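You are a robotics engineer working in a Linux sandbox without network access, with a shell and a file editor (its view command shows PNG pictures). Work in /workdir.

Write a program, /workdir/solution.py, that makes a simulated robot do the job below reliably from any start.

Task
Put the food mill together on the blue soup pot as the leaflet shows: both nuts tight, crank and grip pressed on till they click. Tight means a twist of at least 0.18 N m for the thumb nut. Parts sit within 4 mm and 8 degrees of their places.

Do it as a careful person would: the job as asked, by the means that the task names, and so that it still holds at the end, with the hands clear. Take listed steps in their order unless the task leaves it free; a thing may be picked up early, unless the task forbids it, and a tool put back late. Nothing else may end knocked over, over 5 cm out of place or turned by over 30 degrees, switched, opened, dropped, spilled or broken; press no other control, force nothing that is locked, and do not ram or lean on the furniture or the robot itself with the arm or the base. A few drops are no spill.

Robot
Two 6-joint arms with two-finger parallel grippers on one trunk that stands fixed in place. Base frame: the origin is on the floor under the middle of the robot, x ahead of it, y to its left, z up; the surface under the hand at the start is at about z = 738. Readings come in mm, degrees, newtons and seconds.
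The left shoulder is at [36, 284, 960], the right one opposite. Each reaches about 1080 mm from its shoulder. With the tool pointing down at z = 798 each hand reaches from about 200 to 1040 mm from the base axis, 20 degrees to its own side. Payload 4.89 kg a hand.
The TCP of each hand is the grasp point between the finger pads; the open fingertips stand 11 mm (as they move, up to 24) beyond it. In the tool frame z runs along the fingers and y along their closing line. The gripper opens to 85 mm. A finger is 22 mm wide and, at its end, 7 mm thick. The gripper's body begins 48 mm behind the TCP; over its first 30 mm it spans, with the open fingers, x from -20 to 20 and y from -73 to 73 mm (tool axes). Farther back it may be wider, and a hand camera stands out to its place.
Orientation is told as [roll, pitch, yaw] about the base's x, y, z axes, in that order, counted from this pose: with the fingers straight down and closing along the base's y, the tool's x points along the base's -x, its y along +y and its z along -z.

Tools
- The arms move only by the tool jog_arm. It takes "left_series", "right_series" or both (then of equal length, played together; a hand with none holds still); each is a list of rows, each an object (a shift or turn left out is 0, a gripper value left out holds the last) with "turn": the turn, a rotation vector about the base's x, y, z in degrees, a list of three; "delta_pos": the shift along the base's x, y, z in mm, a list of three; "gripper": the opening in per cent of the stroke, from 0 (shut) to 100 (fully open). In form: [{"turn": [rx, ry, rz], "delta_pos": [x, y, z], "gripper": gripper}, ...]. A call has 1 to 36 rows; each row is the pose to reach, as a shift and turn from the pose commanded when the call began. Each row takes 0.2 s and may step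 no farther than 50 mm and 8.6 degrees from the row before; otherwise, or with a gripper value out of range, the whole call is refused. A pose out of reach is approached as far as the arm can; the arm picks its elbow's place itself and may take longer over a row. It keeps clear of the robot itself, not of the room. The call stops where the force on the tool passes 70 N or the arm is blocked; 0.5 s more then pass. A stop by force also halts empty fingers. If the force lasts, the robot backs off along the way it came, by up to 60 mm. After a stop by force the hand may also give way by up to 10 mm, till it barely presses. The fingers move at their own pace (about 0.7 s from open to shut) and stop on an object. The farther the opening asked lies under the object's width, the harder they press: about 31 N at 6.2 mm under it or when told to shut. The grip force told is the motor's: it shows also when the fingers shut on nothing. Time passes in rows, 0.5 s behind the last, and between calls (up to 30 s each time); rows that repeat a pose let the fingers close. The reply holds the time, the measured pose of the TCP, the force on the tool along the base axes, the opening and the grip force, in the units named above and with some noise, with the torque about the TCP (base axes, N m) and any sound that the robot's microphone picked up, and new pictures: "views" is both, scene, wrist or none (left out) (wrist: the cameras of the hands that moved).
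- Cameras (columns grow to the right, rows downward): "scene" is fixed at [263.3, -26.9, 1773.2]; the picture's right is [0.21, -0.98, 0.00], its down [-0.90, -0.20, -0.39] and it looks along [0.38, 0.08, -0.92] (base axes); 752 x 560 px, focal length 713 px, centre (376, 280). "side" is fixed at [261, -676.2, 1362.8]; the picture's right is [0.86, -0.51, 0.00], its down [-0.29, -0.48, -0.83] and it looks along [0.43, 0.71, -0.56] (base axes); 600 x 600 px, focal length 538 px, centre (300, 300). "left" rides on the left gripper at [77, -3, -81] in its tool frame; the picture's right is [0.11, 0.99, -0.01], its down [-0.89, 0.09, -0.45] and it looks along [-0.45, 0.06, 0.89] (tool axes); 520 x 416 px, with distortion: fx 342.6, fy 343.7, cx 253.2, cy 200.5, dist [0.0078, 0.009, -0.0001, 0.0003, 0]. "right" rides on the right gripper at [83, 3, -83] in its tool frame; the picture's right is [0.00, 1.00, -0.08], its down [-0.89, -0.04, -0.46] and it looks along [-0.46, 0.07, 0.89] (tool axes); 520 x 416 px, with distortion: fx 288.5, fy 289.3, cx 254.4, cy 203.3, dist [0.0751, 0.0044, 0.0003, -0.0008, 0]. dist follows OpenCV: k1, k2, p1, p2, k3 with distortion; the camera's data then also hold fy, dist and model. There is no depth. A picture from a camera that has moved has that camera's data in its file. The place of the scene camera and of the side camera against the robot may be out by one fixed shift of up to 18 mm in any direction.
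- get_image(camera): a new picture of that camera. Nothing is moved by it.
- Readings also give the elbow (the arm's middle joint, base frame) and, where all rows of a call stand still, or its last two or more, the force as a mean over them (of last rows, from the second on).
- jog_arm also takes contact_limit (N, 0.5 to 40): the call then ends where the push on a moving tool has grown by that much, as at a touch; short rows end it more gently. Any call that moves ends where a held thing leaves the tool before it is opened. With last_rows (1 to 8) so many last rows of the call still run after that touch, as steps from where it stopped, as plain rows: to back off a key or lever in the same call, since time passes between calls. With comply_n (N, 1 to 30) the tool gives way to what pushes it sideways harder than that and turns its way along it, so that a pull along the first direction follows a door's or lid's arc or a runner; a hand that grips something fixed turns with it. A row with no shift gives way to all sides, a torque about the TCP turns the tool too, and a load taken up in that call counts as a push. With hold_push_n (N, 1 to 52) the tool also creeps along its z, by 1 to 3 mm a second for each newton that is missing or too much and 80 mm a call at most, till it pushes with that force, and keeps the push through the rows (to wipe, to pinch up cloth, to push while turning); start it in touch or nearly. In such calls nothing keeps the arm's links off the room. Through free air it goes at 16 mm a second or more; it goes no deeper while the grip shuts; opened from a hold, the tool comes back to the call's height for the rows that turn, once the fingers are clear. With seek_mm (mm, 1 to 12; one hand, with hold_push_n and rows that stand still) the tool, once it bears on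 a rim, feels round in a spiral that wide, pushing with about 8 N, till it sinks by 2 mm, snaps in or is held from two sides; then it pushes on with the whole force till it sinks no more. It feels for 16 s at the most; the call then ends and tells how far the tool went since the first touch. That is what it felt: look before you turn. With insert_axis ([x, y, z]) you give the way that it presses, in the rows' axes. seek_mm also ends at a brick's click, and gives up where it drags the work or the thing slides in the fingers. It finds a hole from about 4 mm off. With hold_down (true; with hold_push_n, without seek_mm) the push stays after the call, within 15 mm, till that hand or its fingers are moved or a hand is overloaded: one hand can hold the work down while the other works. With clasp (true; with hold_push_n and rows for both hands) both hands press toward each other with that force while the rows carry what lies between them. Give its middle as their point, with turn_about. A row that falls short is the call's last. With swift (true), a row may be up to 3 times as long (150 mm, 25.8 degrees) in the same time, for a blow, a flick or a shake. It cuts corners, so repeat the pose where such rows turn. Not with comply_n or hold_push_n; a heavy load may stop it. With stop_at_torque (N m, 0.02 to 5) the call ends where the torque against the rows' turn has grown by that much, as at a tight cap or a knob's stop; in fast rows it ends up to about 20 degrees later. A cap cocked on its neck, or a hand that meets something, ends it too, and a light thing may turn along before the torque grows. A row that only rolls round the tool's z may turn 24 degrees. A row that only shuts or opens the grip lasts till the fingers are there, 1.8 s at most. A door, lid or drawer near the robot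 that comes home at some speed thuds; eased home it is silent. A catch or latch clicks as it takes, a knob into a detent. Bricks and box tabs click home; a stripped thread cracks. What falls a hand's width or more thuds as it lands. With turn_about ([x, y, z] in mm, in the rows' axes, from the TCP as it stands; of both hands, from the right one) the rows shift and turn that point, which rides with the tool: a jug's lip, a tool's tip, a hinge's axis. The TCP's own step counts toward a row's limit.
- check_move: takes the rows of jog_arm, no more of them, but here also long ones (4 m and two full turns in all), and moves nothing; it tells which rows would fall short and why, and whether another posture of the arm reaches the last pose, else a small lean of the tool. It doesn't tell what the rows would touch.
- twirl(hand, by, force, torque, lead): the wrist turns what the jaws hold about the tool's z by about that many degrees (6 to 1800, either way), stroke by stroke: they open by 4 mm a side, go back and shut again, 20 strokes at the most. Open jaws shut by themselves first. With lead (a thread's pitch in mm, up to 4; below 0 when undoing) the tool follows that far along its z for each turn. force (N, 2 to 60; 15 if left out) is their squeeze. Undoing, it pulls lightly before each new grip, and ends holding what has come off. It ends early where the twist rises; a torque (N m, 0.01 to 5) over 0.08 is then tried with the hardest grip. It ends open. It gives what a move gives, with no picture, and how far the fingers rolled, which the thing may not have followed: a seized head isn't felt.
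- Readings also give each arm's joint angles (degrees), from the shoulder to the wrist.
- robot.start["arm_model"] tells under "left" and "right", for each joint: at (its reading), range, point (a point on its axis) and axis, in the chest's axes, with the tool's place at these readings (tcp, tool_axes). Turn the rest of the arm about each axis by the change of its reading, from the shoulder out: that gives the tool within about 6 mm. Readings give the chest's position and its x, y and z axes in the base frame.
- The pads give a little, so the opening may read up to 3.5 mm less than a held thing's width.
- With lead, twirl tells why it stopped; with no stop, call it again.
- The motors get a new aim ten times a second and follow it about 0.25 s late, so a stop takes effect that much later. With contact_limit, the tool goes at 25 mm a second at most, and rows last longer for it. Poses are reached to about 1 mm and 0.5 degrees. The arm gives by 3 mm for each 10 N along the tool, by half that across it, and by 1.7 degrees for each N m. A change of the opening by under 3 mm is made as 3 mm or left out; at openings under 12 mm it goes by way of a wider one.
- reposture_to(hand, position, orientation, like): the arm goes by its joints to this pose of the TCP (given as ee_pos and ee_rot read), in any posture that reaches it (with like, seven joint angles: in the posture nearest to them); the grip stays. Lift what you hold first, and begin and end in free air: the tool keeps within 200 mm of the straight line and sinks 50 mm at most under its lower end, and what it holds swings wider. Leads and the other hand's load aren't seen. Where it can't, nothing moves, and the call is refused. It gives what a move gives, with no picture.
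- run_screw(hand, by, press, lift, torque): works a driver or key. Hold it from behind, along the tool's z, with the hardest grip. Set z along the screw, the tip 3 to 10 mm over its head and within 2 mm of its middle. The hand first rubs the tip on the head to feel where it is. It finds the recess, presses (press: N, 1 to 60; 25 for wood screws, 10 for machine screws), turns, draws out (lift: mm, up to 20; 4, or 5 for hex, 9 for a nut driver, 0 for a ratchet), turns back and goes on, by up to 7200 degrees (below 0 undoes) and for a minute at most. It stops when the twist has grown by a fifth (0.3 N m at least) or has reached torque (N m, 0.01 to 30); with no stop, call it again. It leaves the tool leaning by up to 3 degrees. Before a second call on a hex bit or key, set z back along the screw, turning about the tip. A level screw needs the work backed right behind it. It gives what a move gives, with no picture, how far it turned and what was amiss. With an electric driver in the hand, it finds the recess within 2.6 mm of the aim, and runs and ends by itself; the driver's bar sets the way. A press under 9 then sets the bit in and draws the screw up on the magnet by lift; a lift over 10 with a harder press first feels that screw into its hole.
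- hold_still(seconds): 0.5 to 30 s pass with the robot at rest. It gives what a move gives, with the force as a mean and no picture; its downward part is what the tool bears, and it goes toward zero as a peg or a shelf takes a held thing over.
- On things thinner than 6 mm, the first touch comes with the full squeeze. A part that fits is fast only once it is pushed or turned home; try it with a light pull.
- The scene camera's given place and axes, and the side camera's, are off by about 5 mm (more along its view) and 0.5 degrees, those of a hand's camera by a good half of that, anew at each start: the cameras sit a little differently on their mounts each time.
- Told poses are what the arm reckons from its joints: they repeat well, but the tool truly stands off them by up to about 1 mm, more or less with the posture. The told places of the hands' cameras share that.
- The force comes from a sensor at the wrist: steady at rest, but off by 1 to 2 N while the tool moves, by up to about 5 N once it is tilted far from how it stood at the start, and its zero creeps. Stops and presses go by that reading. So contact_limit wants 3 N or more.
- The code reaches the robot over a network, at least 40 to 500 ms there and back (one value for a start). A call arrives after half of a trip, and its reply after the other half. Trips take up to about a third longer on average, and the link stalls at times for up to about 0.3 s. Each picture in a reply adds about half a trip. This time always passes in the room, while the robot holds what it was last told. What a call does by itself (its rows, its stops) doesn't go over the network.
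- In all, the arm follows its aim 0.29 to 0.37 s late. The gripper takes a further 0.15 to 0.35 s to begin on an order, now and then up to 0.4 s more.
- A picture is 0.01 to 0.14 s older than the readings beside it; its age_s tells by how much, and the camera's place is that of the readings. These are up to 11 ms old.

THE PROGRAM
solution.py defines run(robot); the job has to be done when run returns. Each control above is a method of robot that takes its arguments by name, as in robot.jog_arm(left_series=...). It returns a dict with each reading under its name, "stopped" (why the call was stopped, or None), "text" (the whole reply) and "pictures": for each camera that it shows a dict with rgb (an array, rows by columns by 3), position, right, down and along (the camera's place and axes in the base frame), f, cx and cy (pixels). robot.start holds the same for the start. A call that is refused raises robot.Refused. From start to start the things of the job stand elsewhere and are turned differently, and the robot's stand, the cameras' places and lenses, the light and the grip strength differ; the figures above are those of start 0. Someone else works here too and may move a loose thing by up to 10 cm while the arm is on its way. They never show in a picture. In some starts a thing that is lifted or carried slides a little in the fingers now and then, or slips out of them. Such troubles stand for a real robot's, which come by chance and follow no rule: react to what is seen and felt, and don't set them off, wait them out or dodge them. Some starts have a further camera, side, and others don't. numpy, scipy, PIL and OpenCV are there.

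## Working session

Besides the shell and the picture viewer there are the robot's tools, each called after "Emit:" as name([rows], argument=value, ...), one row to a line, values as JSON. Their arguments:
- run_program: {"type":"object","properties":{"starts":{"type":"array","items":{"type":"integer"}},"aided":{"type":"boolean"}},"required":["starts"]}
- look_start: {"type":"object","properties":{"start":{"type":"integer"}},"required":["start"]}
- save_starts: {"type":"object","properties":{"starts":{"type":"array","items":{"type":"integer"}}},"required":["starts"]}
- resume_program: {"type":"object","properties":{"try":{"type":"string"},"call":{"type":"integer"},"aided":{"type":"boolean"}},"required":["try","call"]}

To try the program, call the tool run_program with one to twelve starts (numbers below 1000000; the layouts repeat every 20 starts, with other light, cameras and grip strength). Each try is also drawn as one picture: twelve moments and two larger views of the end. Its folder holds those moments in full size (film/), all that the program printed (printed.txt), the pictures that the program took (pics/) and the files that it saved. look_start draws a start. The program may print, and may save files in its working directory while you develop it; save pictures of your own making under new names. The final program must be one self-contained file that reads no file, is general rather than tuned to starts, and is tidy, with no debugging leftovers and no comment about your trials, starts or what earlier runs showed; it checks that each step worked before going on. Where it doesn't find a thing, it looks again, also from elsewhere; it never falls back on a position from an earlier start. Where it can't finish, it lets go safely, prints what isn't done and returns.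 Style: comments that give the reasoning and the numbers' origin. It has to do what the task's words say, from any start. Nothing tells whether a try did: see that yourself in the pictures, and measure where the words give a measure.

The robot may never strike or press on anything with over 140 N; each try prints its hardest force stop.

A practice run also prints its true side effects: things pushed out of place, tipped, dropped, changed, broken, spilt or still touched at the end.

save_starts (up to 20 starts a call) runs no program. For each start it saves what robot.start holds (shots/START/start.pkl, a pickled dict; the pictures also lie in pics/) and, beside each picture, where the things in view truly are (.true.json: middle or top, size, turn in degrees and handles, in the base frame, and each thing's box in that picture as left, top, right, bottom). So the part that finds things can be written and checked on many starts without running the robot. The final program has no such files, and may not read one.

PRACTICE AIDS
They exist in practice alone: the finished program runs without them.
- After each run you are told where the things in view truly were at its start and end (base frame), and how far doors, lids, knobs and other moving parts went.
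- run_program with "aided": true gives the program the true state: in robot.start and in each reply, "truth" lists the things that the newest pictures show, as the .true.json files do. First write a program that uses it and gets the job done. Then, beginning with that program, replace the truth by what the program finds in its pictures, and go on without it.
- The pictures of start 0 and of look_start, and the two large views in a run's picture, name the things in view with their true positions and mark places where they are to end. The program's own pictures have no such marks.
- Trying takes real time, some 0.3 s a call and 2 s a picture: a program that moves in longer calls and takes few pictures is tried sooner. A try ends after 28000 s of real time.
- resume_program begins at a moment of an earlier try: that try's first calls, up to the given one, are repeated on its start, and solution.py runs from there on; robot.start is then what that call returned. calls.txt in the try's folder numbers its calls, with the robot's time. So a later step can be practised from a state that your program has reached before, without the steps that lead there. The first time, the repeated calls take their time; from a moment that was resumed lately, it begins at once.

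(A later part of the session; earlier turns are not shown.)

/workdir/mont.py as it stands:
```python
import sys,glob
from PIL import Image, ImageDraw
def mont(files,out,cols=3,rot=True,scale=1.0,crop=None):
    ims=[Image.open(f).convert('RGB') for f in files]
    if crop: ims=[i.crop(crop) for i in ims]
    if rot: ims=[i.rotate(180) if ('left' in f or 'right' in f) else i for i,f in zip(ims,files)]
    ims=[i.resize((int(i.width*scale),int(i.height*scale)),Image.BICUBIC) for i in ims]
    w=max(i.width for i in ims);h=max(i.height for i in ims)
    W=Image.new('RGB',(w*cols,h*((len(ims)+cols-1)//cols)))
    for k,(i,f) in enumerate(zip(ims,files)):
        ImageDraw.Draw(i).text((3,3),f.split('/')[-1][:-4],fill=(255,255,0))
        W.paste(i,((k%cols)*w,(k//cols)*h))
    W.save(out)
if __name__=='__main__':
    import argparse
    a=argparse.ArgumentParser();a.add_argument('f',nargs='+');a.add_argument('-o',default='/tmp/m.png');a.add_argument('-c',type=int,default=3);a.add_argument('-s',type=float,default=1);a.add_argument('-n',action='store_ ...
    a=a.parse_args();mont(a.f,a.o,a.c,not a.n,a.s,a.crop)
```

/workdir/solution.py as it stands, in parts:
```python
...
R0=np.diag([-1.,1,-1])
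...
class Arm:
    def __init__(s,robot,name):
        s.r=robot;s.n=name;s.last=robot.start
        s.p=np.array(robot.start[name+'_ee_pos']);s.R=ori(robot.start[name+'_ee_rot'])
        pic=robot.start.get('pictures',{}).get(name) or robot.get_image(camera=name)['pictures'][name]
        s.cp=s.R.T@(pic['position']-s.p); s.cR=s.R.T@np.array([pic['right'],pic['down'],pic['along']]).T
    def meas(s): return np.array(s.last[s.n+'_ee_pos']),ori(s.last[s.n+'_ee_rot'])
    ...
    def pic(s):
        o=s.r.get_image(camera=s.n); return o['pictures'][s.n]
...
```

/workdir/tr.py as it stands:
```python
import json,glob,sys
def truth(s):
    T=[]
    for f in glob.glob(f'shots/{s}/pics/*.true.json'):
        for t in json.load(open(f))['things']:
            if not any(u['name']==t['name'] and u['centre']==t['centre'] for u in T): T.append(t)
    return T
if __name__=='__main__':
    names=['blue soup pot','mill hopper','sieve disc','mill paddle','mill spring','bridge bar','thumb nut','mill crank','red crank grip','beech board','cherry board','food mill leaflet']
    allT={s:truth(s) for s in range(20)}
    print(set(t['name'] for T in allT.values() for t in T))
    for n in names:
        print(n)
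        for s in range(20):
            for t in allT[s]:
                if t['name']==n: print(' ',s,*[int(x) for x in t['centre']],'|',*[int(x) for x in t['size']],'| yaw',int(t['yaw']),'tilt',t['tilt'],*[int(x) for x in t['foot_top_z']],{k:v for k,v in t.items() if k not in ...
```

View /tmp/m.png

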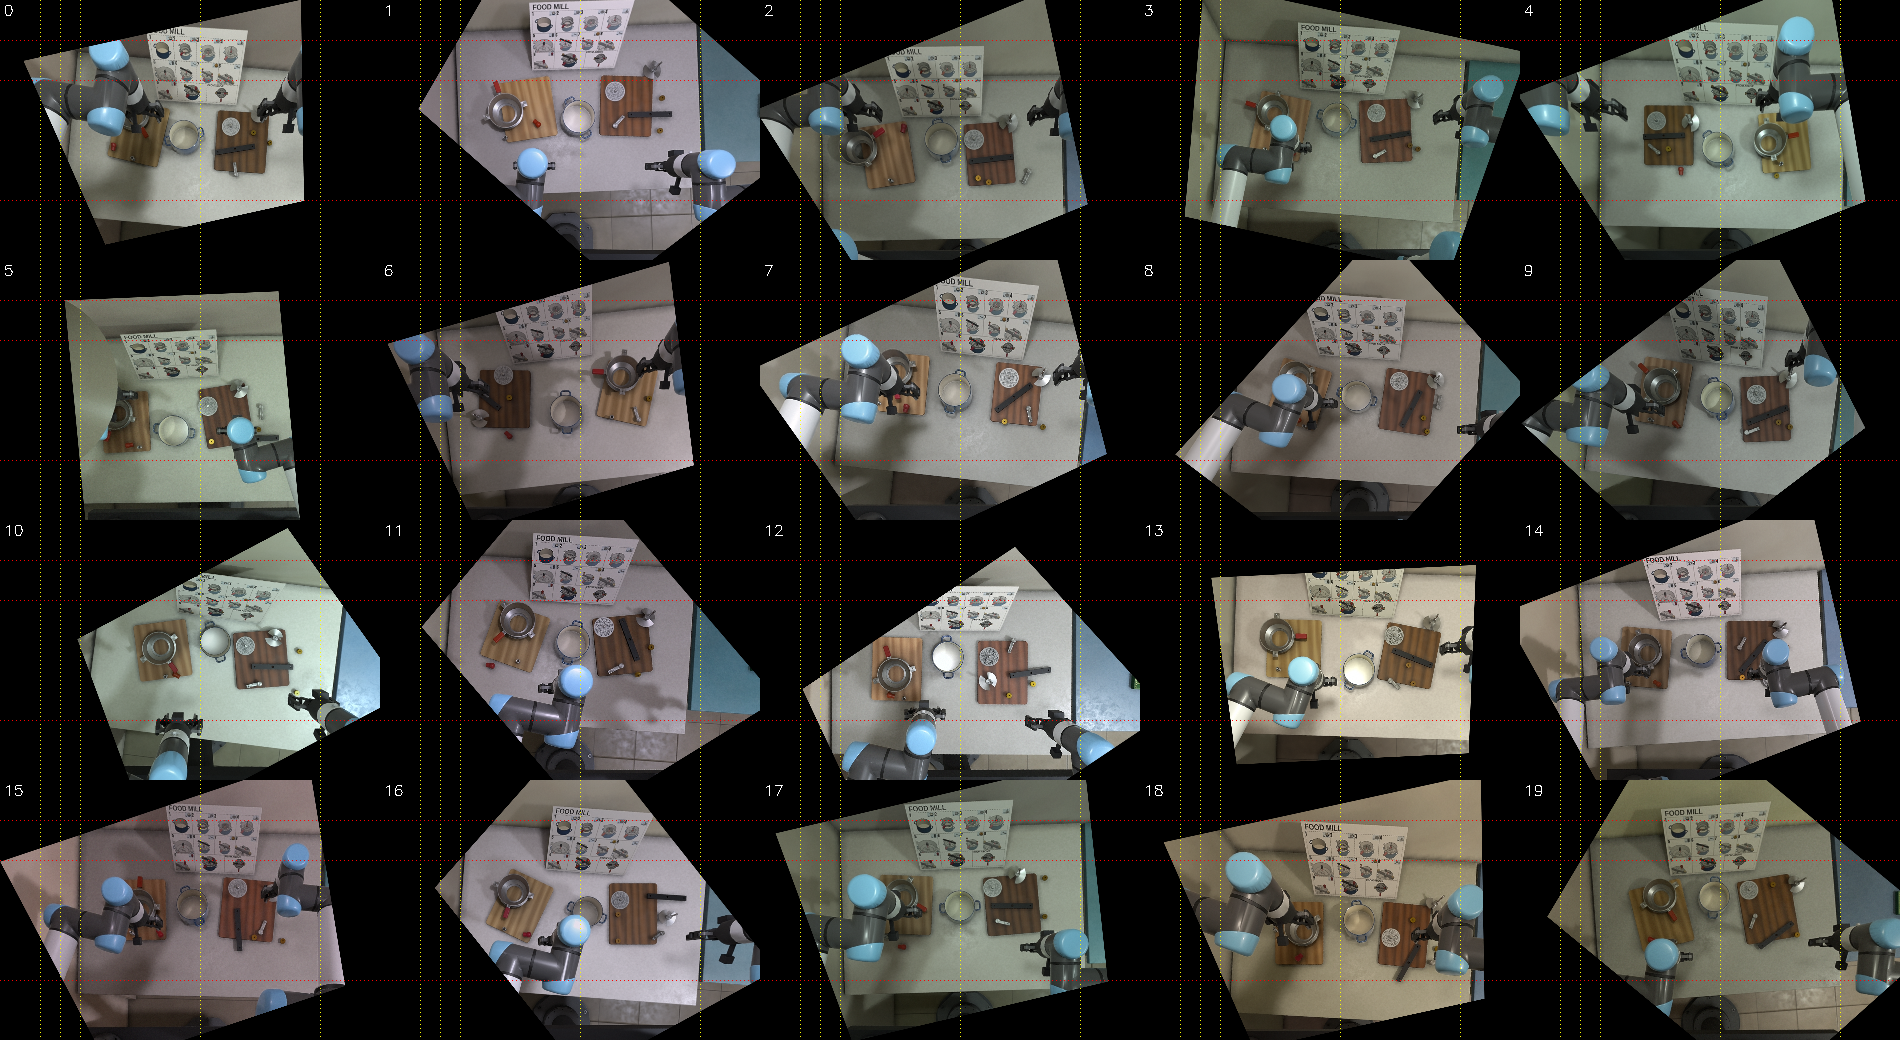

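```bash
mkdir -p /workdir/src && cd /workdir
cat > src/10_geom.py <<'E'
import itertools

import cv2
import numpy as np
from scipy.spatial.transform import Rotation

X, Y, Z = np.eye(3)


# --------------------------------------------------------------------------
# Poses are 4 x 4 matrices; lengths are in mm, angles in degrees.
# --------------------------------------------------------------------------

def rot(vector):
    return Rotation.from_rotvec(np.array(vector, float), degrees=True).as_matrix()


def rotvec(matrix):
    return Rotation.from_matrix(matrix).as_rotvec(degrees=True)


def pose(position=(0, 0, 0), axes=np.eye(3)):
    T = np.eye(4)
    T[:3, :3], T[:3, 3] = axes, position
    return T


def inv(T):
    return pose(-T[:3, :3].T @ T[:3, 3], T[:3, :3].T)


def apply(T, points):
    return np.asarray(points, float) @ T[:3, :3].T + T[:3, 3]


def shifted(T, by):
    return pose(by) @ T


def turned(T, vector, about):
    return pose(about - rot(vector) @ about, rot(vector)) @ T


def norm(v):
    return np.linalg.norm(v, axis=-1)


def unit(v):
    return v / (norm(v)[..., None] + 1e-12)


def wrap(angle, period=360):
    return (angle + period / 2) % period - period / 2


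def bearing(v):
    return np.degrees(np.arctan2(v[1], v[0]))


def angle_between(a, b):
    return np.degrees(np.arctan2(norm(np.cross(a, b)), a @ b))


def swing(a, b):
    """The shortest turn that takes the direction a to b."""
    return unit(np.cross(a, b)) * angle_between(a, b)


def upright(position, yaw=0.0):
    return pose(position, rot(Z * yaw))


def between(A, B, share):
    turn = rotvec(B[:3, :3] @ A[:3, :3].T)
    return pose(A[:3, 3] + share * (B[:3, 3] - A[:3, 3]), rot(share * turn) @ A[:3, :3])


def gap(A, B):
    """Distance and angle between two poses."""
    return norm(B[:3, 3] - A[:3, 3]), norm(rotvec(B[:3, :3] @ A[:3, :3].T))
E
cat > dev/mesh0.py <<'E'
exec(open('/workdir/src/10_geom.py').read())
def lathe(profile, at=(0, 0), sides=32):
    a = np.arange(sides) * 2 * np.pi / sides
    return np.array([np.c_[at[0] + r * np.cos(a), at[1] + r * np.sin(a), np.full(sides, z)] for r, z in profile])
def prism(outline, low, high):
    outline = np.array(outline, float); mid = outline.mean(0)
    return np.array([np.c_[mid + k * (outline - mid), np.full(len(outline), z)] for k, z in ((0, low), (1, low), (1, high), (0, high))])
def block(x0, x1, y0, y1, low, high):
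    return prism([(x0, y0), (x1, y0), (x1, y1), (x0, y1)], low, high)
def tube(path, radius, sides=16):
    path = np.array(path, float); out = unit(np.cross(Z, np.gradient(path, axis=0)))
    a = np.arange(sides) * 2 * np.pi / sides
    return path[:, None] + radius * (out[:, None] * np.cos(a)[:, None] + Z * np.sin(a)[:, None])
def opposite(rings): return rings * [-1, -1, 1]
class Mesh:
    def __init__(self, *solids):
        points, faces, edges = [], [], []
        for rings in solids:
            n, m = rings.shape[:2]
            v = np.arange(n * m).reshape(n, m) + sum(map(len, points))
            f = np.arange((n - 1) * m).reshape(n - 1, m) + sum(map(len, faces))
            w = np.roll(v, -1, 1)
            points.append(rings.reshape(-1, 3))
            faces.append(np.stack([v[:-1], w[:-1], w[1:], v[1:]], -1).reshape(-1, 4))
            edges.append(np.stack([v[1:-1], w[1:-1], f[:-1], f[1:]], -1).reshape(-1, 4))
            edges.append(np.stack([v[:-1], v[1:], f, np.roll(f, 1, 1)], -1).reshape(-1, 4))
        self.points = P = np.concatenate(points); edges = np.concatenate(edges)
        self.faces = Q = P[np.concatenate(faces)]
        self.normals = unit(np.cross(Q[:, 2] - Q[:, 0], Q[:, 3] - Q[:, 1])); self.middles = Q.mean(1)
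        length = norm(P[edges[:, 1]] - P[edges[:, 0]])
        count = np.where(length > .05, np.ceil(length / 2.5), 0).astype(int)
        which = np.repeat(np.arange(len(edges)), count)
        self.share = np.concatenate([(np.arange(c) + .5) / c for c in count if c])[:, None]
        self.e = e = edges[which]
        self.marks = self.lerp(P); self.tangents = unit(P[e[:, 1]] - P[e[:, 0]]); self.length = (length / np.maximum(count, 1))[which]
        self.sharp = (self.normals[e[:, 2]] * self.normals[e[:, 3]]).sum(1) < np.cos(np.radians(32))
    def lerp(self, P): return P[self.e[:, 0]] * (1 - self.share) + P[self.e[:, 1]] * self.share
    def facing(self, eye): return ((eye - self.middles) * self.normals).sum(1) > 0
    def hides(self, eye, pts):
        front = self.facing(eye); Q = self.faces[front] - eye; n = self.normals[front]
        rays = (pts - eye); rays = (rays - unit(rays)).astype('f')
        hid = rays @ n.T.astype('f') < (Q.mean(1) * n).sum(1)
        for k in range(4): hid &= rays @ np.cross(Q[:, k - 1], Q[:, k]).T.astype('f') <= 0
        return hid.any(1)
    def outline(self, eye):
        front = self.facing(eye); a, b = front[self.e[:, 2]], front[self.e[:, 3]]
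        i = np.flatnonzero((a != b) | (a & self.sharp))
        return i[~self.hides(eye, self.marks[i])]
class View:
    def __init__(s, pic):
        s.K = np.array([[pic['f'], 0, pic['cx']], [0, pic.get('fy', pic['f']), pic['cy']], [0, 0, 1]])
        s.rgb = cv2.undistort(pic['rgb'], s.K, np.array(pic.get('dist', np.zeros(5)), float))
        s.T = pose(pic['position'], Rotation.from_matrix(np.c_[pic['right'], pic['down'], pic['along']]).as_matrix())
        im = cv2.GaussianBlur(np.sqrt(s.rgb.astype('f')+4), (0, 0), .6)
        s.gx = cv2.Sobel(im, -1, 1, 0) / 8; s.gy = cv2.Sobel(im, -1, 0, 1) / 8
    def project(s, P):
        q = apply(inv(s.T), P) @ s.K.T
        return q[..., :2] / q[..., 2:]
    def match(s, P, t, reach):
        u = s.project(P); d = unit(s.project(P + .1 * t) - u); n = np.c_[-d[:, 1], d[:, 0]]
        g = np.stack([((s.project(P + .01 * a) - u) * n).sum(1) / .01 for a in (X, Y, Z)], 1)
        o = np.arange(-reach - .5, reach + .6, .5)
        m = (u[:, None] + o[:, None] * n[:, None]).astype('f')
        gx, gy = (cv2.remap(a, m, None, cv2.INTER_CUBIC) for a in (s.gx, s.gy))
        e = norm(gx * n[:, None, :1] + gy * n[:, None, 1:]); c = norm(gx * d[:, None, :1] + gy * d[:, None, 1:])
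        l, mid, r = e[:, :-2], e[:, 1:-1], e[:, 2:]
        ok = (mid >= l) & (mid > r) & (mid > .2) & (c[:, 1:-1] < .55 * mid)
        merit = ok * np.sqrt(mid) * np.exp(-1.5*(o[1:-1] / reach) ** 2)
        k = merit.argmax(1); i = np.arange(len(P))
        off = o[k + 1] + .25 * ((l - r) / np.minimum(l - 2 * mid + r, -1e-6))[i, k]
        return u, n, g, off, (merit.max(1) > 0) * np.minimum(mid[i, k] / .6, 1)
E
cat > dev/shapes0.py <<'E'
exec(open('/workdir/dev/mesh0.py').read())
from types import SimpleNamespace as NS
def pot(p):
    path=[(p.R-4,-p.hw,p.hz),(p.hx-p.hr,-p.hw2,p.hz2)]+[(p.hx-p.hr+p.hr*np.sin(a),-p.hw2+p.hr-p.hr*np.cos(a),p.hz2) for a in np.radians([22,45,68,90])]
    path+= [(x,-y,z) for x,y,z in path[::-1]]
    h=tube(path,p.ht)
    return [lathe([(0,0),(p.Rb,0),(p.R,p.H),(p.Ri,p.H),(p.Rf,p.F),(0,p.F)],sides=96),h,opposite(h)]
def hopper(p):
    ear=block(p.R-1,p.ex,-p.ew,p.ew,p.e0,p.e1); stud=lathe([(p.sr,p.e1),(p.sr,p.sz-1),(p.sr-1,p.sz),(0,p.sz)],(p.sx,0),16)
    return [lathe([(p.r0,0),(p.Rb,0),(p.Rb,p.zb),(p.Rc,p.f0),(p.Rf,p.f0),(p.Rf,p.f1),(p.Rw,p.f1),(p.R,p.H),(p.Ri,p.H),(p.r3,p.z3),(p.r2,p.z2),(p.r1,p.z1),(p.r0,p.z1),(p.r0,0)],sides=96),
      ear,opposite(ear),stud,opposite(stud),block(-p.hw,p.hw,-p.h1,-p.h0,p.hz0,p.hz1),block(-p.nw,p.nw,-p.h0,-p.R+3,p.nz0,p.nz1)]
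def disc(p): return [lathe([(0,0),(p.R,0),(p.R,p.t),(0,p.t)],sides=72),lathe([(p.r,p.t),(p.r,p.H-p.c),(p.r-p.c,p.H),(0,p.H)])]
def paddle(p):
    sec=np.array([(p.hr-1,0,0),(p.hr-1,0,p.t),(p.R,0,p.t),(p.R,0,0)])
    b=[sec@rot(Z*(p.a*k)).T+Z*(p.z0+p.rise*k) for k in np.linspace(0,1,21)]
    b=np.array([b[0]*0+b[0].mean(0)]+b+[b[-1]*0+b[-1].mean(0)])
    return [lathe([(0,0),(p.hr,0),(p.hr,p.c0),(p.cr,p.c0),(p.cr,p.c1-p.cc),(p.cr-p.cc,p.c1),(p.r,p.c1),(p.r,p.H-p.c),(p.r-p.c,p.H),(0,p.H)]),b,opposite(b)]
def spring(p): return [lathe([(p.r,0),(p.R,0),(p.R,p.H),(p.r,p.H),(p.r,0)])]
def bar(p): return [block(-106,106,-p.w,p.w,0,p.t)]+[lathe([(r+.5,p.t),(r,p.t),(r,p.t-.04)],(x,0),20) for x,r in ((-p.x,p.r),(0,p.R),(p.x,p.r))]
def nut(p): return [lathe([(p.r,0),(p.cr,0),(p.cr,p.c),(p.R,p.c),(p.R,p.H),(p.r,p.H),(p.r,0)])]
def crank(p): return [lathe([(0,0),(p.hr,0),(p.hr,p.c0),(p.cr,p.c0),(p.cr,p.c1-p.cc),(p.cr-p.cc,p.c1),(0,p.c1)]),block(7,p.L,-p.w,p.w,p.a0,p.a1),lathe([(p.r,p.a1),(p.r,p.H-p.c),(p.r-p.c,p.H),(0,p.H)],(p.x,0),20)]
def grip(p): return [lathe([(p.r,10),(p.r,1.5),(p.rc,0),(p.R0,0),(p.R0,p.z0),(p.R1,p.z1),(p.R2,p.z2),(p.R3,37.5),(p.R4,39.4),(0,p.H)])]
SH=dict(pot=(pot,dict(R=74.7,Rb=74,Ri=71.7,Rf=71,F=3,H=76,hw=22,hw2=20,hz=62,hz2=62,hx=102,hr=8,ht=4)),
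 hopper=(hopper,dict(R=76,Ri=73,H=58,ex=105,ew=12,e0=54,e1=58,sr=3,sz=78,sx=93,r0=40,Rb=52,zb=9,Rc=68,f0=25,f1=28,Rf=78,Rw=69,r3=65,z3=26,r2=49,z2=9,r1=48.5,z1=3,hw=12,h1=148,h0=90,hz0=43,hz1=57,nw=8,nz0=47,nz1=53)),
 disc=(disc,dict(R=47.7,t=3,r=7,H=21,c=1.2)),
 paddle=(paddle,dict(hr=11,t=2,R=44.5,a=145,z0=0,rise=16,c0=20,cr=12,c1=25,cc=1,r=5,H=86,c=1.3)),
 spring=(spring,dict(r=6.6,R=9,H=26)),
 bar=(bar,dict(w=13,t=10,x=93,r=3.7,R=5.7)),
 nut=(nut,dict(r=3.3,cr=8,c=3,R=13.2,H=15)),
 crank=(crank,dict(hr=11,c0=14,cr=12,c1=20,cc=1.8,L=66,w=7,a0=0,a1=8,r=4,H=25,c=1,x=58)),
 grip=(grip,dict(r=4.2,rc=5.6,R0=11,z0=18,R1=14,z1=26,R2=14,z2=34,R3=10.5,R4=5.5,H=40)))
E
cat > dev/fitshape0.py <<'E'
exec(open('/workdir/dev/shapes0.py').read())
import pickle,sys
sys.path.insert(0,'/workdir')
from tr import truth
from PIL import Image
log=pickle.load(open('/workdir/runs/005_start4/log.pkl','rb')); S=202/212
T=[t for t in truth(4)]
items=[];views=[]
for i,(n,p) in enumerate(log):
    v=View(p); v.T0=v.T.copy(); v.cam=int(i>=24); v.n=n.split()[-1]; v.i=i; views.append(v)
for t in T:
    k=t['name'].split()[-1]
    if k not in SH: continue
    f,p=SH[k]; P=np.concatenate([r.reshape(-1,3) for r in f(NS(**p))]); c=(P.max(0)+P.min(0))/2*S
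    R=rot(Z*t['yaw'])
    if k=='grip': R=rot(Y*83)
    it=NS(k=k,T=pose(t['centre']-R@c,R),c=np.array(t['centre']))
    it.v=[v for v in views if v.n==k and norm(v.project(it.c)-v.K[:2,2])<30 and v.i not in (31,32)]
    items.append(it)
C=[np.eye(4),np.eye(4)]
def step(reach,shape):
    idx={};n=12+6*len(items)
    for k in SH:
        for a in SH[k][1]: idx[k,a]=n;n+=1
    n0=n;n+=3*len(views)
    H=np.zeros((n,n));b=np.zeros(n);rs=[]
    for j,it in enumerate(items):
        f,p=SH[it.k]; m=Mesh(*[r*S for r in f(NS(**p))]); it.m=m
        D={a:(m.lerp(np.concatenate([r.reshape(-1,3)*S for r in f(NS(**{**p,a:p[a]+.01}))]))-m.marks)/.01 for a in p} if shape else {}
        for v in it.v:
            i=m.outline(apply(inv(it.T),v.T[:3,3])); P=apply(it.T,m.marks[i])
            u,nn,g,off,w=v.match(P,m.tangents[i]@it.T[:3,:3].T,reach)
            w=w*np.minimum(m.length[i],2)/(1+(off/(reach/3))**2); off=np.where(w>0,off,0)
            J=np.zeros((len(P),n))
            J[:,12+6*j:18+6*j]=np.c_[g,np.cross(P-it.c,g)*np.pi/180]
            J[:,6*v.cam:6*v.cam+6]=-np.c_[g@v.T[:3,:3],np.cross(P-v.T[:3,3],g)@v.T[:3,:3]*np.pi/180]
            J[:,n0+3*v.i:n0+3*v.i+3]=-g
            for a in D: J[:,idx[it.k,a]]=(g*(D[a][i]@it.T[:3,:3].T)).sum(1)
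            H+=J.T@(J*w[:,None]);b+=J.T@(w*off);rs.append(np.median(abs(off[w>0])))
        # truth as a prior
        P=m.points;c=apply(it.T,(P.max(0)+P.min(0))/2); s=slice(12+6*j,15+6*j); H[s,s]+=np.eye(3)*20; b[s]+=20*(it.c-c)
        if it.k!='grip':
            s=slice(15+6*j,17+6*j); H[s,s]+=np.eye(2)*500; b[s]+=500*swing(it.T[:3,2],Z)[:2]
    for v in views:
        s=slice(n0+3*v.i,n0+3*v.i+3); H[s,s]+=np.eye(3)*600; b[s]-=600*getattr(v,'d',np.zeros(3))
    x=np.linalg.solve(H+np.eye(n)*3,b)
    for c in (0,1): C[c]=C[c]@pose(x[6*c:6*c+3],rot(x[6*c+3:6*c+6]))
    for v in views: v.d=getattr(v,'d',np.zeros(3))+x[n0+3*v.i:n0+3*v.i+3]; v.T=shifted(v.T0@C[v.cam],v.d)
    for j,it in enumerate(items): it.T=shifted(turned(it.T,x[15+6*j:18+6*j],it.c),x[12+6*j:15+6*j])
    for (k,a),i in idx.items(): SH[k][1][a]+=x[i]
    return np.mean(rs)
for r,s in [(14,0)]*4+[(8,0)]*4+[(6,1)]*4+[(4,1)]*4+[(2,1)]*6: e=step(r,s)
print(e,[(c[:3,3].round(2),rotvec(c[:3,:3]).round(2)) for c in C],np.std([v.d for v in views]))
for k in SH: print(k,{a:round(float(b),1) for a,b in SH[k][1].items()})
def draw(it,v,W=400):
    i=it.m.outline(apply(inv(it.T),v.T[:3,3])); u=v.project(apply(it.T,it.m.marks[i]))
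    c=(u.max(0)+u.min(0))/2; z=W/(np.ptp(u,axis=0).max()*1.12)
    im=cv2.warpAffine(v.rgb,np.array([[-z,0,W/2+z*c[0]],[0,-z,W/2+z*c[1]]]),(W,W),flags=cv2.INTER_CUBIC)
    for q in (c-u)*z+W/2: cv2.circle(im,tuple((q*16).astype(int)),14,(0,255,0),-1,cv2.LINE_AA,4)
    return im
I={it.k:it for it in items}
Image.fromarray(np.vstack([np.hstack([draw(I[k],I[k].v[j],600) for k,j in row]) for row in ([('pot',0),('pot',2),('hopper',0)],[('hopper',1),('hopper',2),('hopper',3)])])).save('/tmp/a.png')
Image.fromarray(np.vstack([np.hstack([draw(I[k],I[k].v[j],360) for k,j in row]) for row in ([('disc',2),('paddle',0),('paddle',2),('spring',1),('nut',2)],[('crank',0),('crank',4),('grip',0),('grip',2),('bar',1)])])).save('/tmp/b.png')
E
time python3 dev/fitshape0.py
```

```text
0.32006271045219364 [(array([-1.21, -0.71,  0.7 ]), array([-0.18, -0.22,  0.1 ])), (array([ 1.06,  0.81, -2.39]), array([-0.32,  0.25, -0.04]))] 0.043193872306532904
pot {'R': 75.6, 'Rb': 75.7, 'Ri': 72.8, 'Rf': 72.8, 'F': 4.0, 'H': 75.8, 'hw': 23.5, 'hw2': 23.0, 'hz': 59.1, 'hz2': 56.9, 'hx': 102.3, 'hr': 12.2, 'ht': 2.5}
hopper {'R': 77.5, 'Ri': 77.5, 'H': 60.6, 'ex': 105.3, 'ew': 13.1, 'e0': 57.0, 'e1': 60.5, 'sr': 2.8, 'sz': 79.0, 'sx': 93.0, 'r0': 40.2, 'Rb': 52.5, 'zb': 10.2, 'Rc': 74.7, 'f0': 31.2, 'f1': 30.5, 'Rf': 81.8, 'Rw': 69.6, 'r3': 65.0, 'z3': 26.0, 'r2': 49.4, 'z2': 10.7, 'r1': 49.5, 'z1': 2.7, 'hw': 10.4, 'h1': 151.7, 'h0': 91.6, 'hz0': 44.9, 'hz1': 56.4, 'nw': 8.9, 'nz0': 48.9, 'nz1': 52.3}
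disc {'R': 48.0, 't': 0.1, 'r': 7.0, 'H': 18.1, 'c': 1.5}
paddle {'hr': 10.9, 't': -0.0, 'R': 44.6, 'a': 140.4, 'z0': -1.1, 'rise': 19.2, 'c0': 19.5, 'cr': 13.3, 'c1': 26.3, 'cc': -0.2, 'r': 5.0, 'H': 87.1, 'c': 1.5}
spring {'r': 7.2, 'R': 8.5, 'H': 26.3}
bar {'w': 13.0, 't': 9.7, 'x': 92.1, 'r': 3.8, 'R': 6.0}
nut {'r': 3.2, 'cr': 4.5, 'c': 4.1, 'R': 13.2, 'H': 15.4}
crank {'hr': 12.1, 'c0': 11.7, 'cr': 12.1, 'c1': 19.0, 'cc': 2.0, 'L': 66.0, 'w': 8.0, 'a0': 1.3, 'a1': 7.7, 'r': 4.1, 'H': 24.1, 'c': -0.1, 'x': 56.1}
grip {'r': 4.4, 'rc': 5.5, 'R0': 11.0, 'z0': 18.1, 'R1': 13.9, 'z1': 25.1, 'R2': 13.1, 'z2': 36.8, 'R3': 11.6, 'R4': 8.5, 'H': 40.0}
real	0m6.528s
user	0m10.286s
sys	0m0.502s
```

View /tmp/a.png

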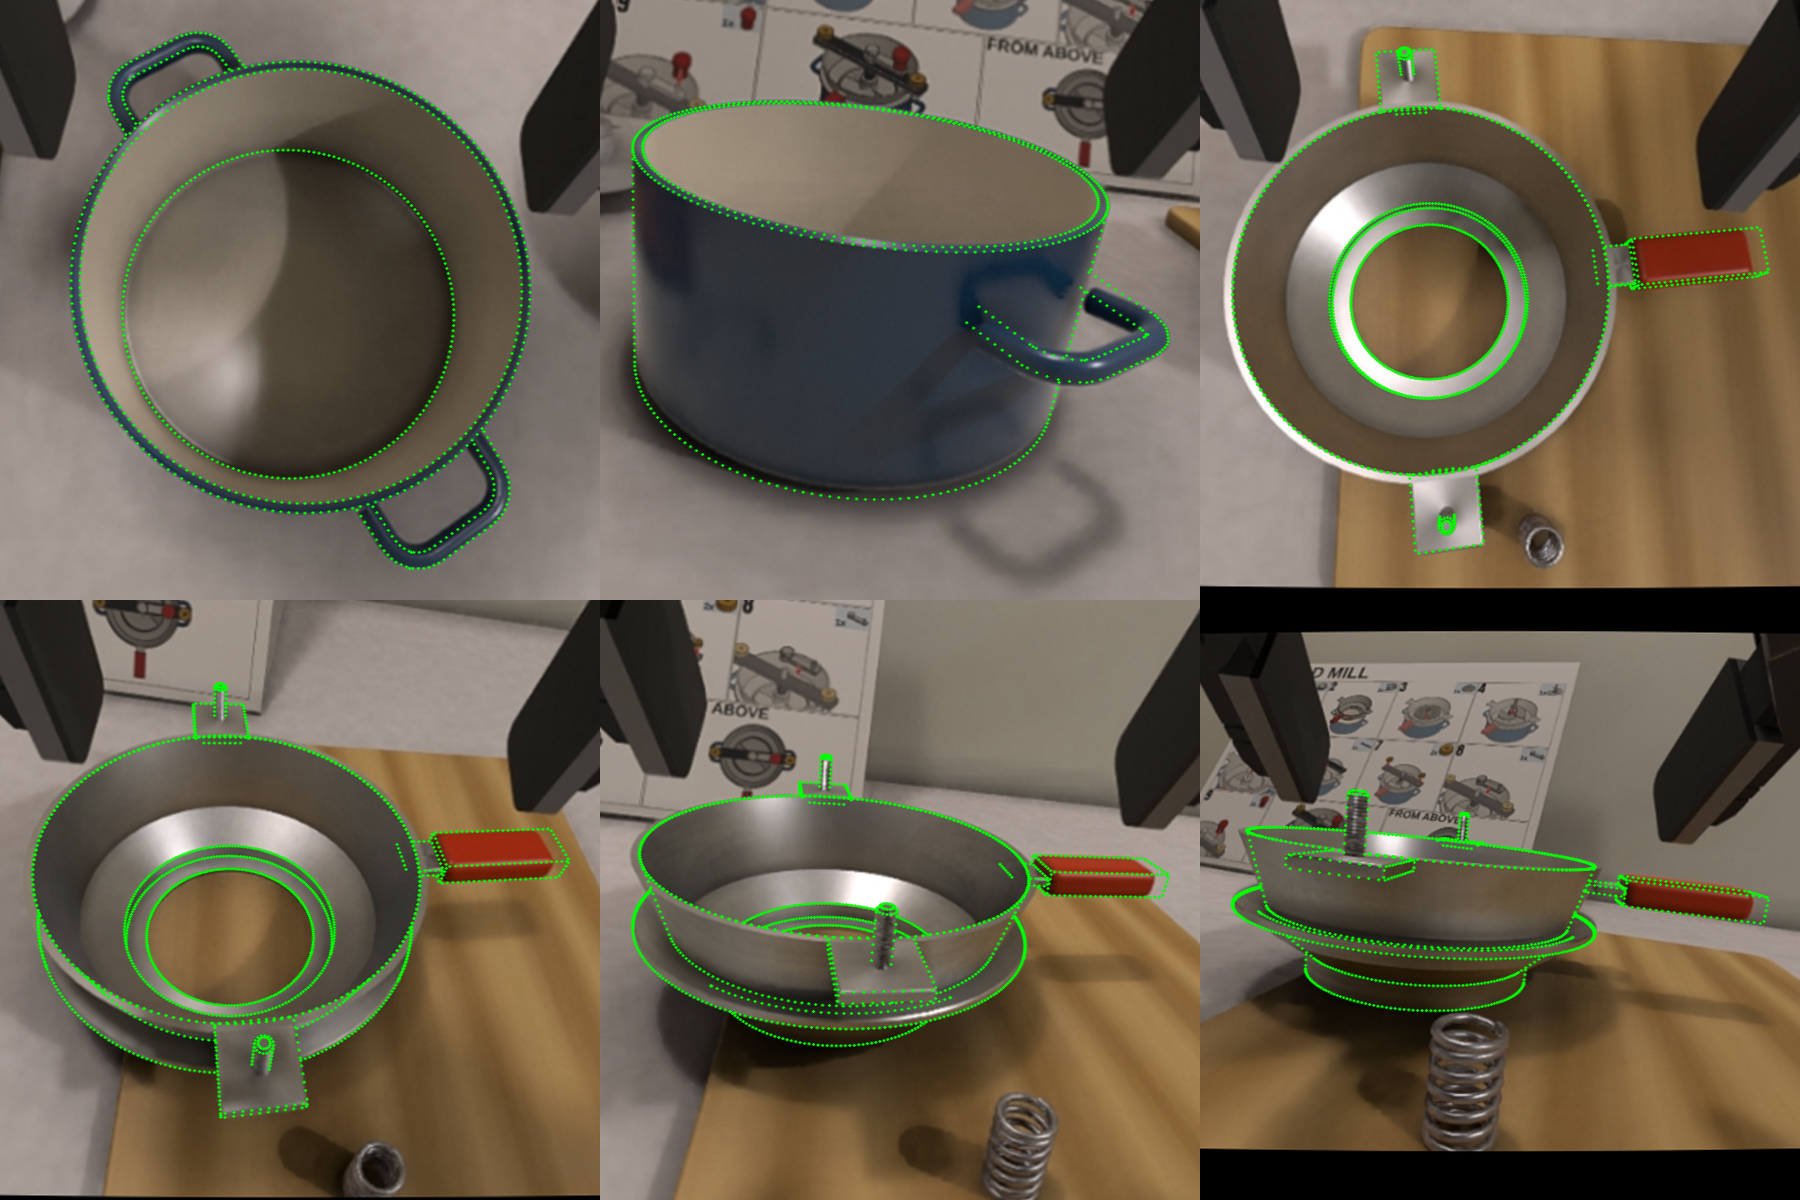

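View /tmp/b.png

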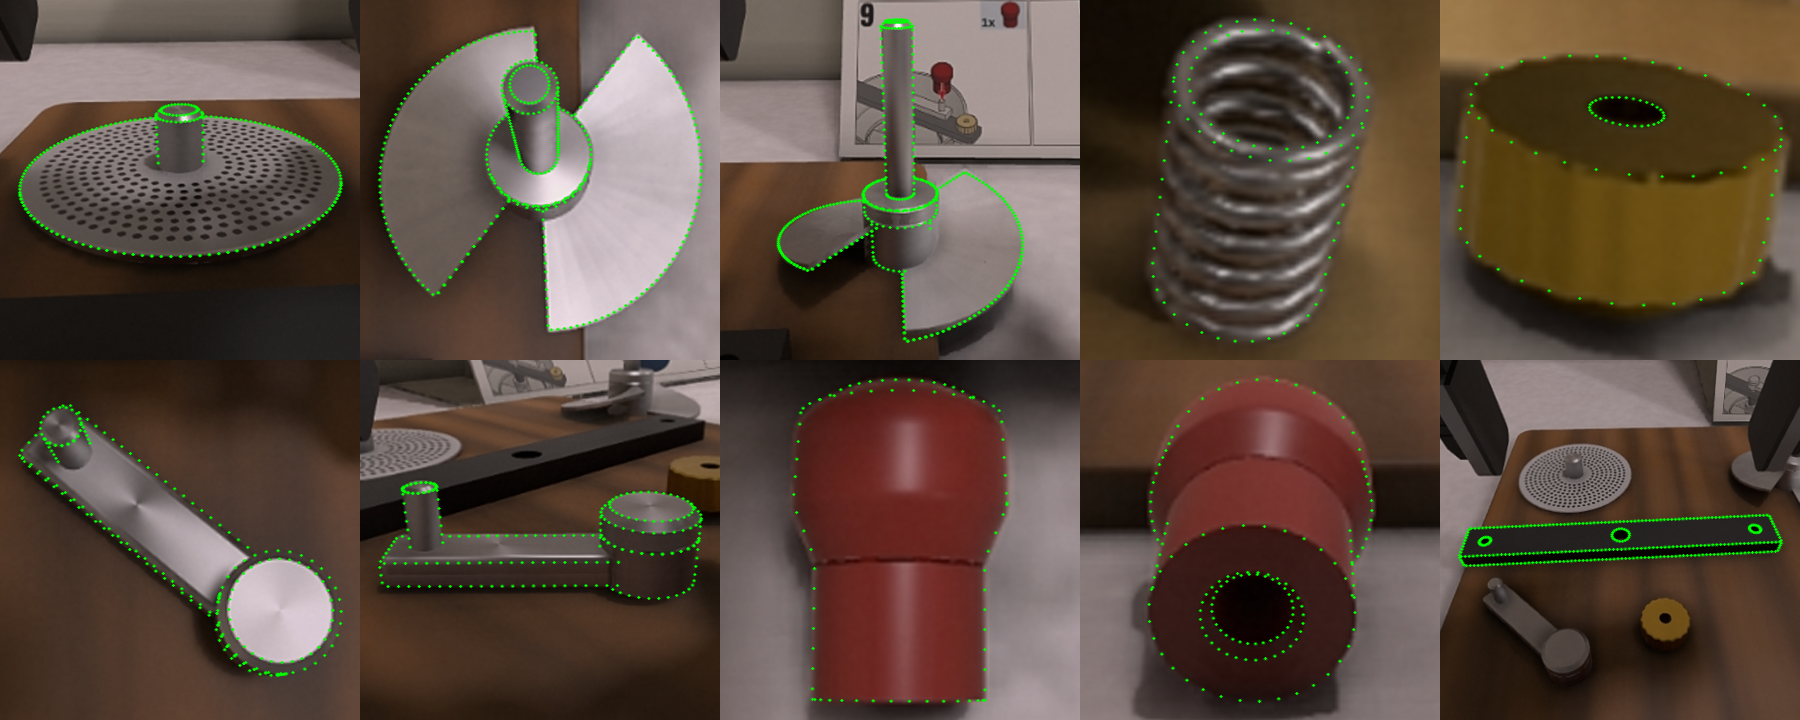

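```bash
cd /workdir && python3 - <<'E'
s=open('dev/shapes0.py').read()
s=s[:s.index('SH=dict')]+'''SH=dict(pot=(pot,dict(R=75,Rb=75,Ri=72.5,Rf=72.5,F=3,H=76,hw=23,hw2=23,hz=58,hz2=58,hx=102.5,hr=11,ht=3.5)),
 hopper=(hopper,dict(R=80.3,Ri=77.3,H=60,ex=105,ew=13,e0=56,e1=60,sr=2.9,sz=78,sx=92.3,r0=40,Rb=52.3,zb=10,Rc=71.5,f0=28.5,f1=31.5,Rf=82,Rw=72,r3=68.5,z3=28,r2=49.3,z2=10,r1=49.3,z1=3,hw=11,h1=144,h0=92,hz0=44,hz1=56,nw=9,nz0=48,nz1=52)),
 disc=(disc,dict(R=48,t=3,r=7,H=21,c=1.5)),
 paddle=(paddle,dict(hr=12.3,t=2,R=44.5,a=140,z0=0,rise=16.5,c0=20,cr=13,c1=25.5,cc=1,r=5,H=86,c=1.5)),
 spring=(spring,dict(r=6.6,R=9,H=26)),
 bar=(bar,dict(w=13,t=10,x=92,r=3.8,R=6)),
 nut=(nut,dict(r=3.2,cr=8,c=3.5,R=13.2,H=15)),
 crank=(crank,dict(hr=11.5,c0=12,cr=12,c1=19,cc=2,L=66,w=8,a0=1,a1=8,r=4,H=25,c=1,x=56)),
 grip=(grip,dict(r=4.3,rc=5.6,R0=11,z0=18,R1=14,z1=26,R2=14,z2=34,R3=11,R4=6,H=40)))
'''
open('dev/shapes0.py','w').write(s)
s=open('dev/mesh0.py').read().replace('radians(32)','radians(25)');open('dev/mesh0.py','w').write(s)
s=open('dev/fitshape0.py').read().replace("[(6,1)]*4+[(4,1)]*4+[(2,1)]*6","[(4,0)]*4+[(2.5,0)]*4+[(2,1)]*3+[(1.5,1)]*5").replace('*600; b[s]-=600','*60; b[s]-=60').replace("np.eye(3)*20; b[s]+=20*","np.eye(3)*10; b[s]+=10*")
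s+='''
for it in items:
    P=it.m.points;print(it.k,(apply(it.T,(P.max(0)+P.min(0))/2)-it.c).round(1),it.T[2,3].round(1),swing(Z,it.T[:3,2]).round(1))
'''
open('dev/fitshape0.py','w').write(s)
E
python3 dev/fitshape0.py; python3 -c "
from PIL import Image
a=Image.open('/tmp/a.png').crop((0,600,1800,1200));b=Image.open('/tmp/b.png')
W=Image.new('RGB',(1800,1160));W.paste(a.crop((0,70,1800,520)),(0,0));W.paste(b,(0,440));W.save('/tmp/m.png')"
```

```text
0.26524070042741066 [(array([-1.27, -0.84,  0.87]), array([-0.25, -0.19,  0.08])), (array([ 0.9 ,  0.71, -1.41]), array([-0.37,  0.05,  0.17]))] 0.09111641581683552
pot {'R': 75.4, 'Rb': 75.6, 'Ri': 72.6, 'Rf': 72.9, 'F': 3.9, 'H': 75.5, 'hw': 22.5, 'hw2': 23.4, 'hz': 56.3, 'hz2': 56.6, 'hx': 101.6, 'hr': 12.0, 'ht': 3.0}
hopper {'R': 80.4, 'Ri': 77.2, 'H': 60.3, 'ex': 104.9, 'ew': 13.0, 'e0': 56.6, 'e1': 60.1, 'sr': 2.9, 'sz': 78.2, 'sx': 92.4, 'r0': 40.0, 'Rb': 52.4, 'zb': 10.1, 'Rc': 71.9, 'f0': 30.3, 'f1': 32.6, 'Rf': 81.5, 'Rw': 70.1, 'r3': 68.0, 'z3': 25.4, 'r2': 49.2, 'z2': 10.8, 'r1': 49.2, 'z1': 2.9, 'hw': 10.6, 'h1': 143.7, 'h0': 91.3, 'hz0': 44.7, 'hz1': 55.9, 'nw': 8.8, 'nz0': 48.6, 'nz1': 51.9}
disc {'R': 47.9, 't': 3.5, 'r': 7.0, 'H': 21.6, 'c': 1.5}
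paddle {'hr': 13.2, 't': 0.0, 'R': 44.6, 'a': 140.5, 'z0': -2.1, 'rise': 18.9, 'c0': 18.3, 'cr': 13.3, 'c1': 24.2, 'cc': -0.0, 'r': 5.0, 'H': 84.1, 'c': 1.5}
spring {'r': 6.9, 'R': 8.7, 'H': 25.7}
bar {'w': 13.0, 't': 9.7, 'x': 92.1, 'r': 3.8, 'R': 6.0}
nut {'r': 3.1, 'cr': 6.7, 'c': 4.3, 'R': 13.1, 'H': 15.6}
crank {'hr': 12.1, 'c0': 11.7, 'cr': 12.1, 'c1': 19.1, 'cc': 2.0, 'L': 65.9, 'w': 8.0, 'a0': 1.3, 'a1': 7.6, 'r': 4.1, 'H': 25.1, 'c': 1.0, 'x': 56.1}
grip {'r': 4.4, 'rc': 5.5, 'R0': 11.1, 'z0': 18.4, 'R1': 13.8, 'z1': 24.7, 'R2': 14.0, 'z2': 34.4, 'R3': 11.0, 'R4': 8.2, 'H': 40.0}
pot [-0.3  0.2  0.1] 733.1 [ 0. -0.  0.]
hopper [-0.4  1.   0.4] 743.2 [ 0.  0. -0.]
disc [-0.1  0.1  0.5] 743.3 [ 0. -0.  0.]
paddle [-0.2  0.1 -0.6] 744.1 [-0.  0.  0.]
spring [ 0.6 -0.2  0.5] 744.3 [ 0.  0. -0.]
bar [ 0.1 -0.1  0.4] 743.8 [ 0. -0.  0.]
nut [-0.2 -0.3  0.5] 743.1 [-0.  0.  0.]
nut [ 0.2 -0.7 -0.5] 732.2 [ 0.  0. -0.]
crank [-0.2  0.1  0.7] 743.7 [-0. -0.  0.]
grip [-0.1 -0.3  0.2] 743.1 [ 1.6 83.5 -0. ]
```

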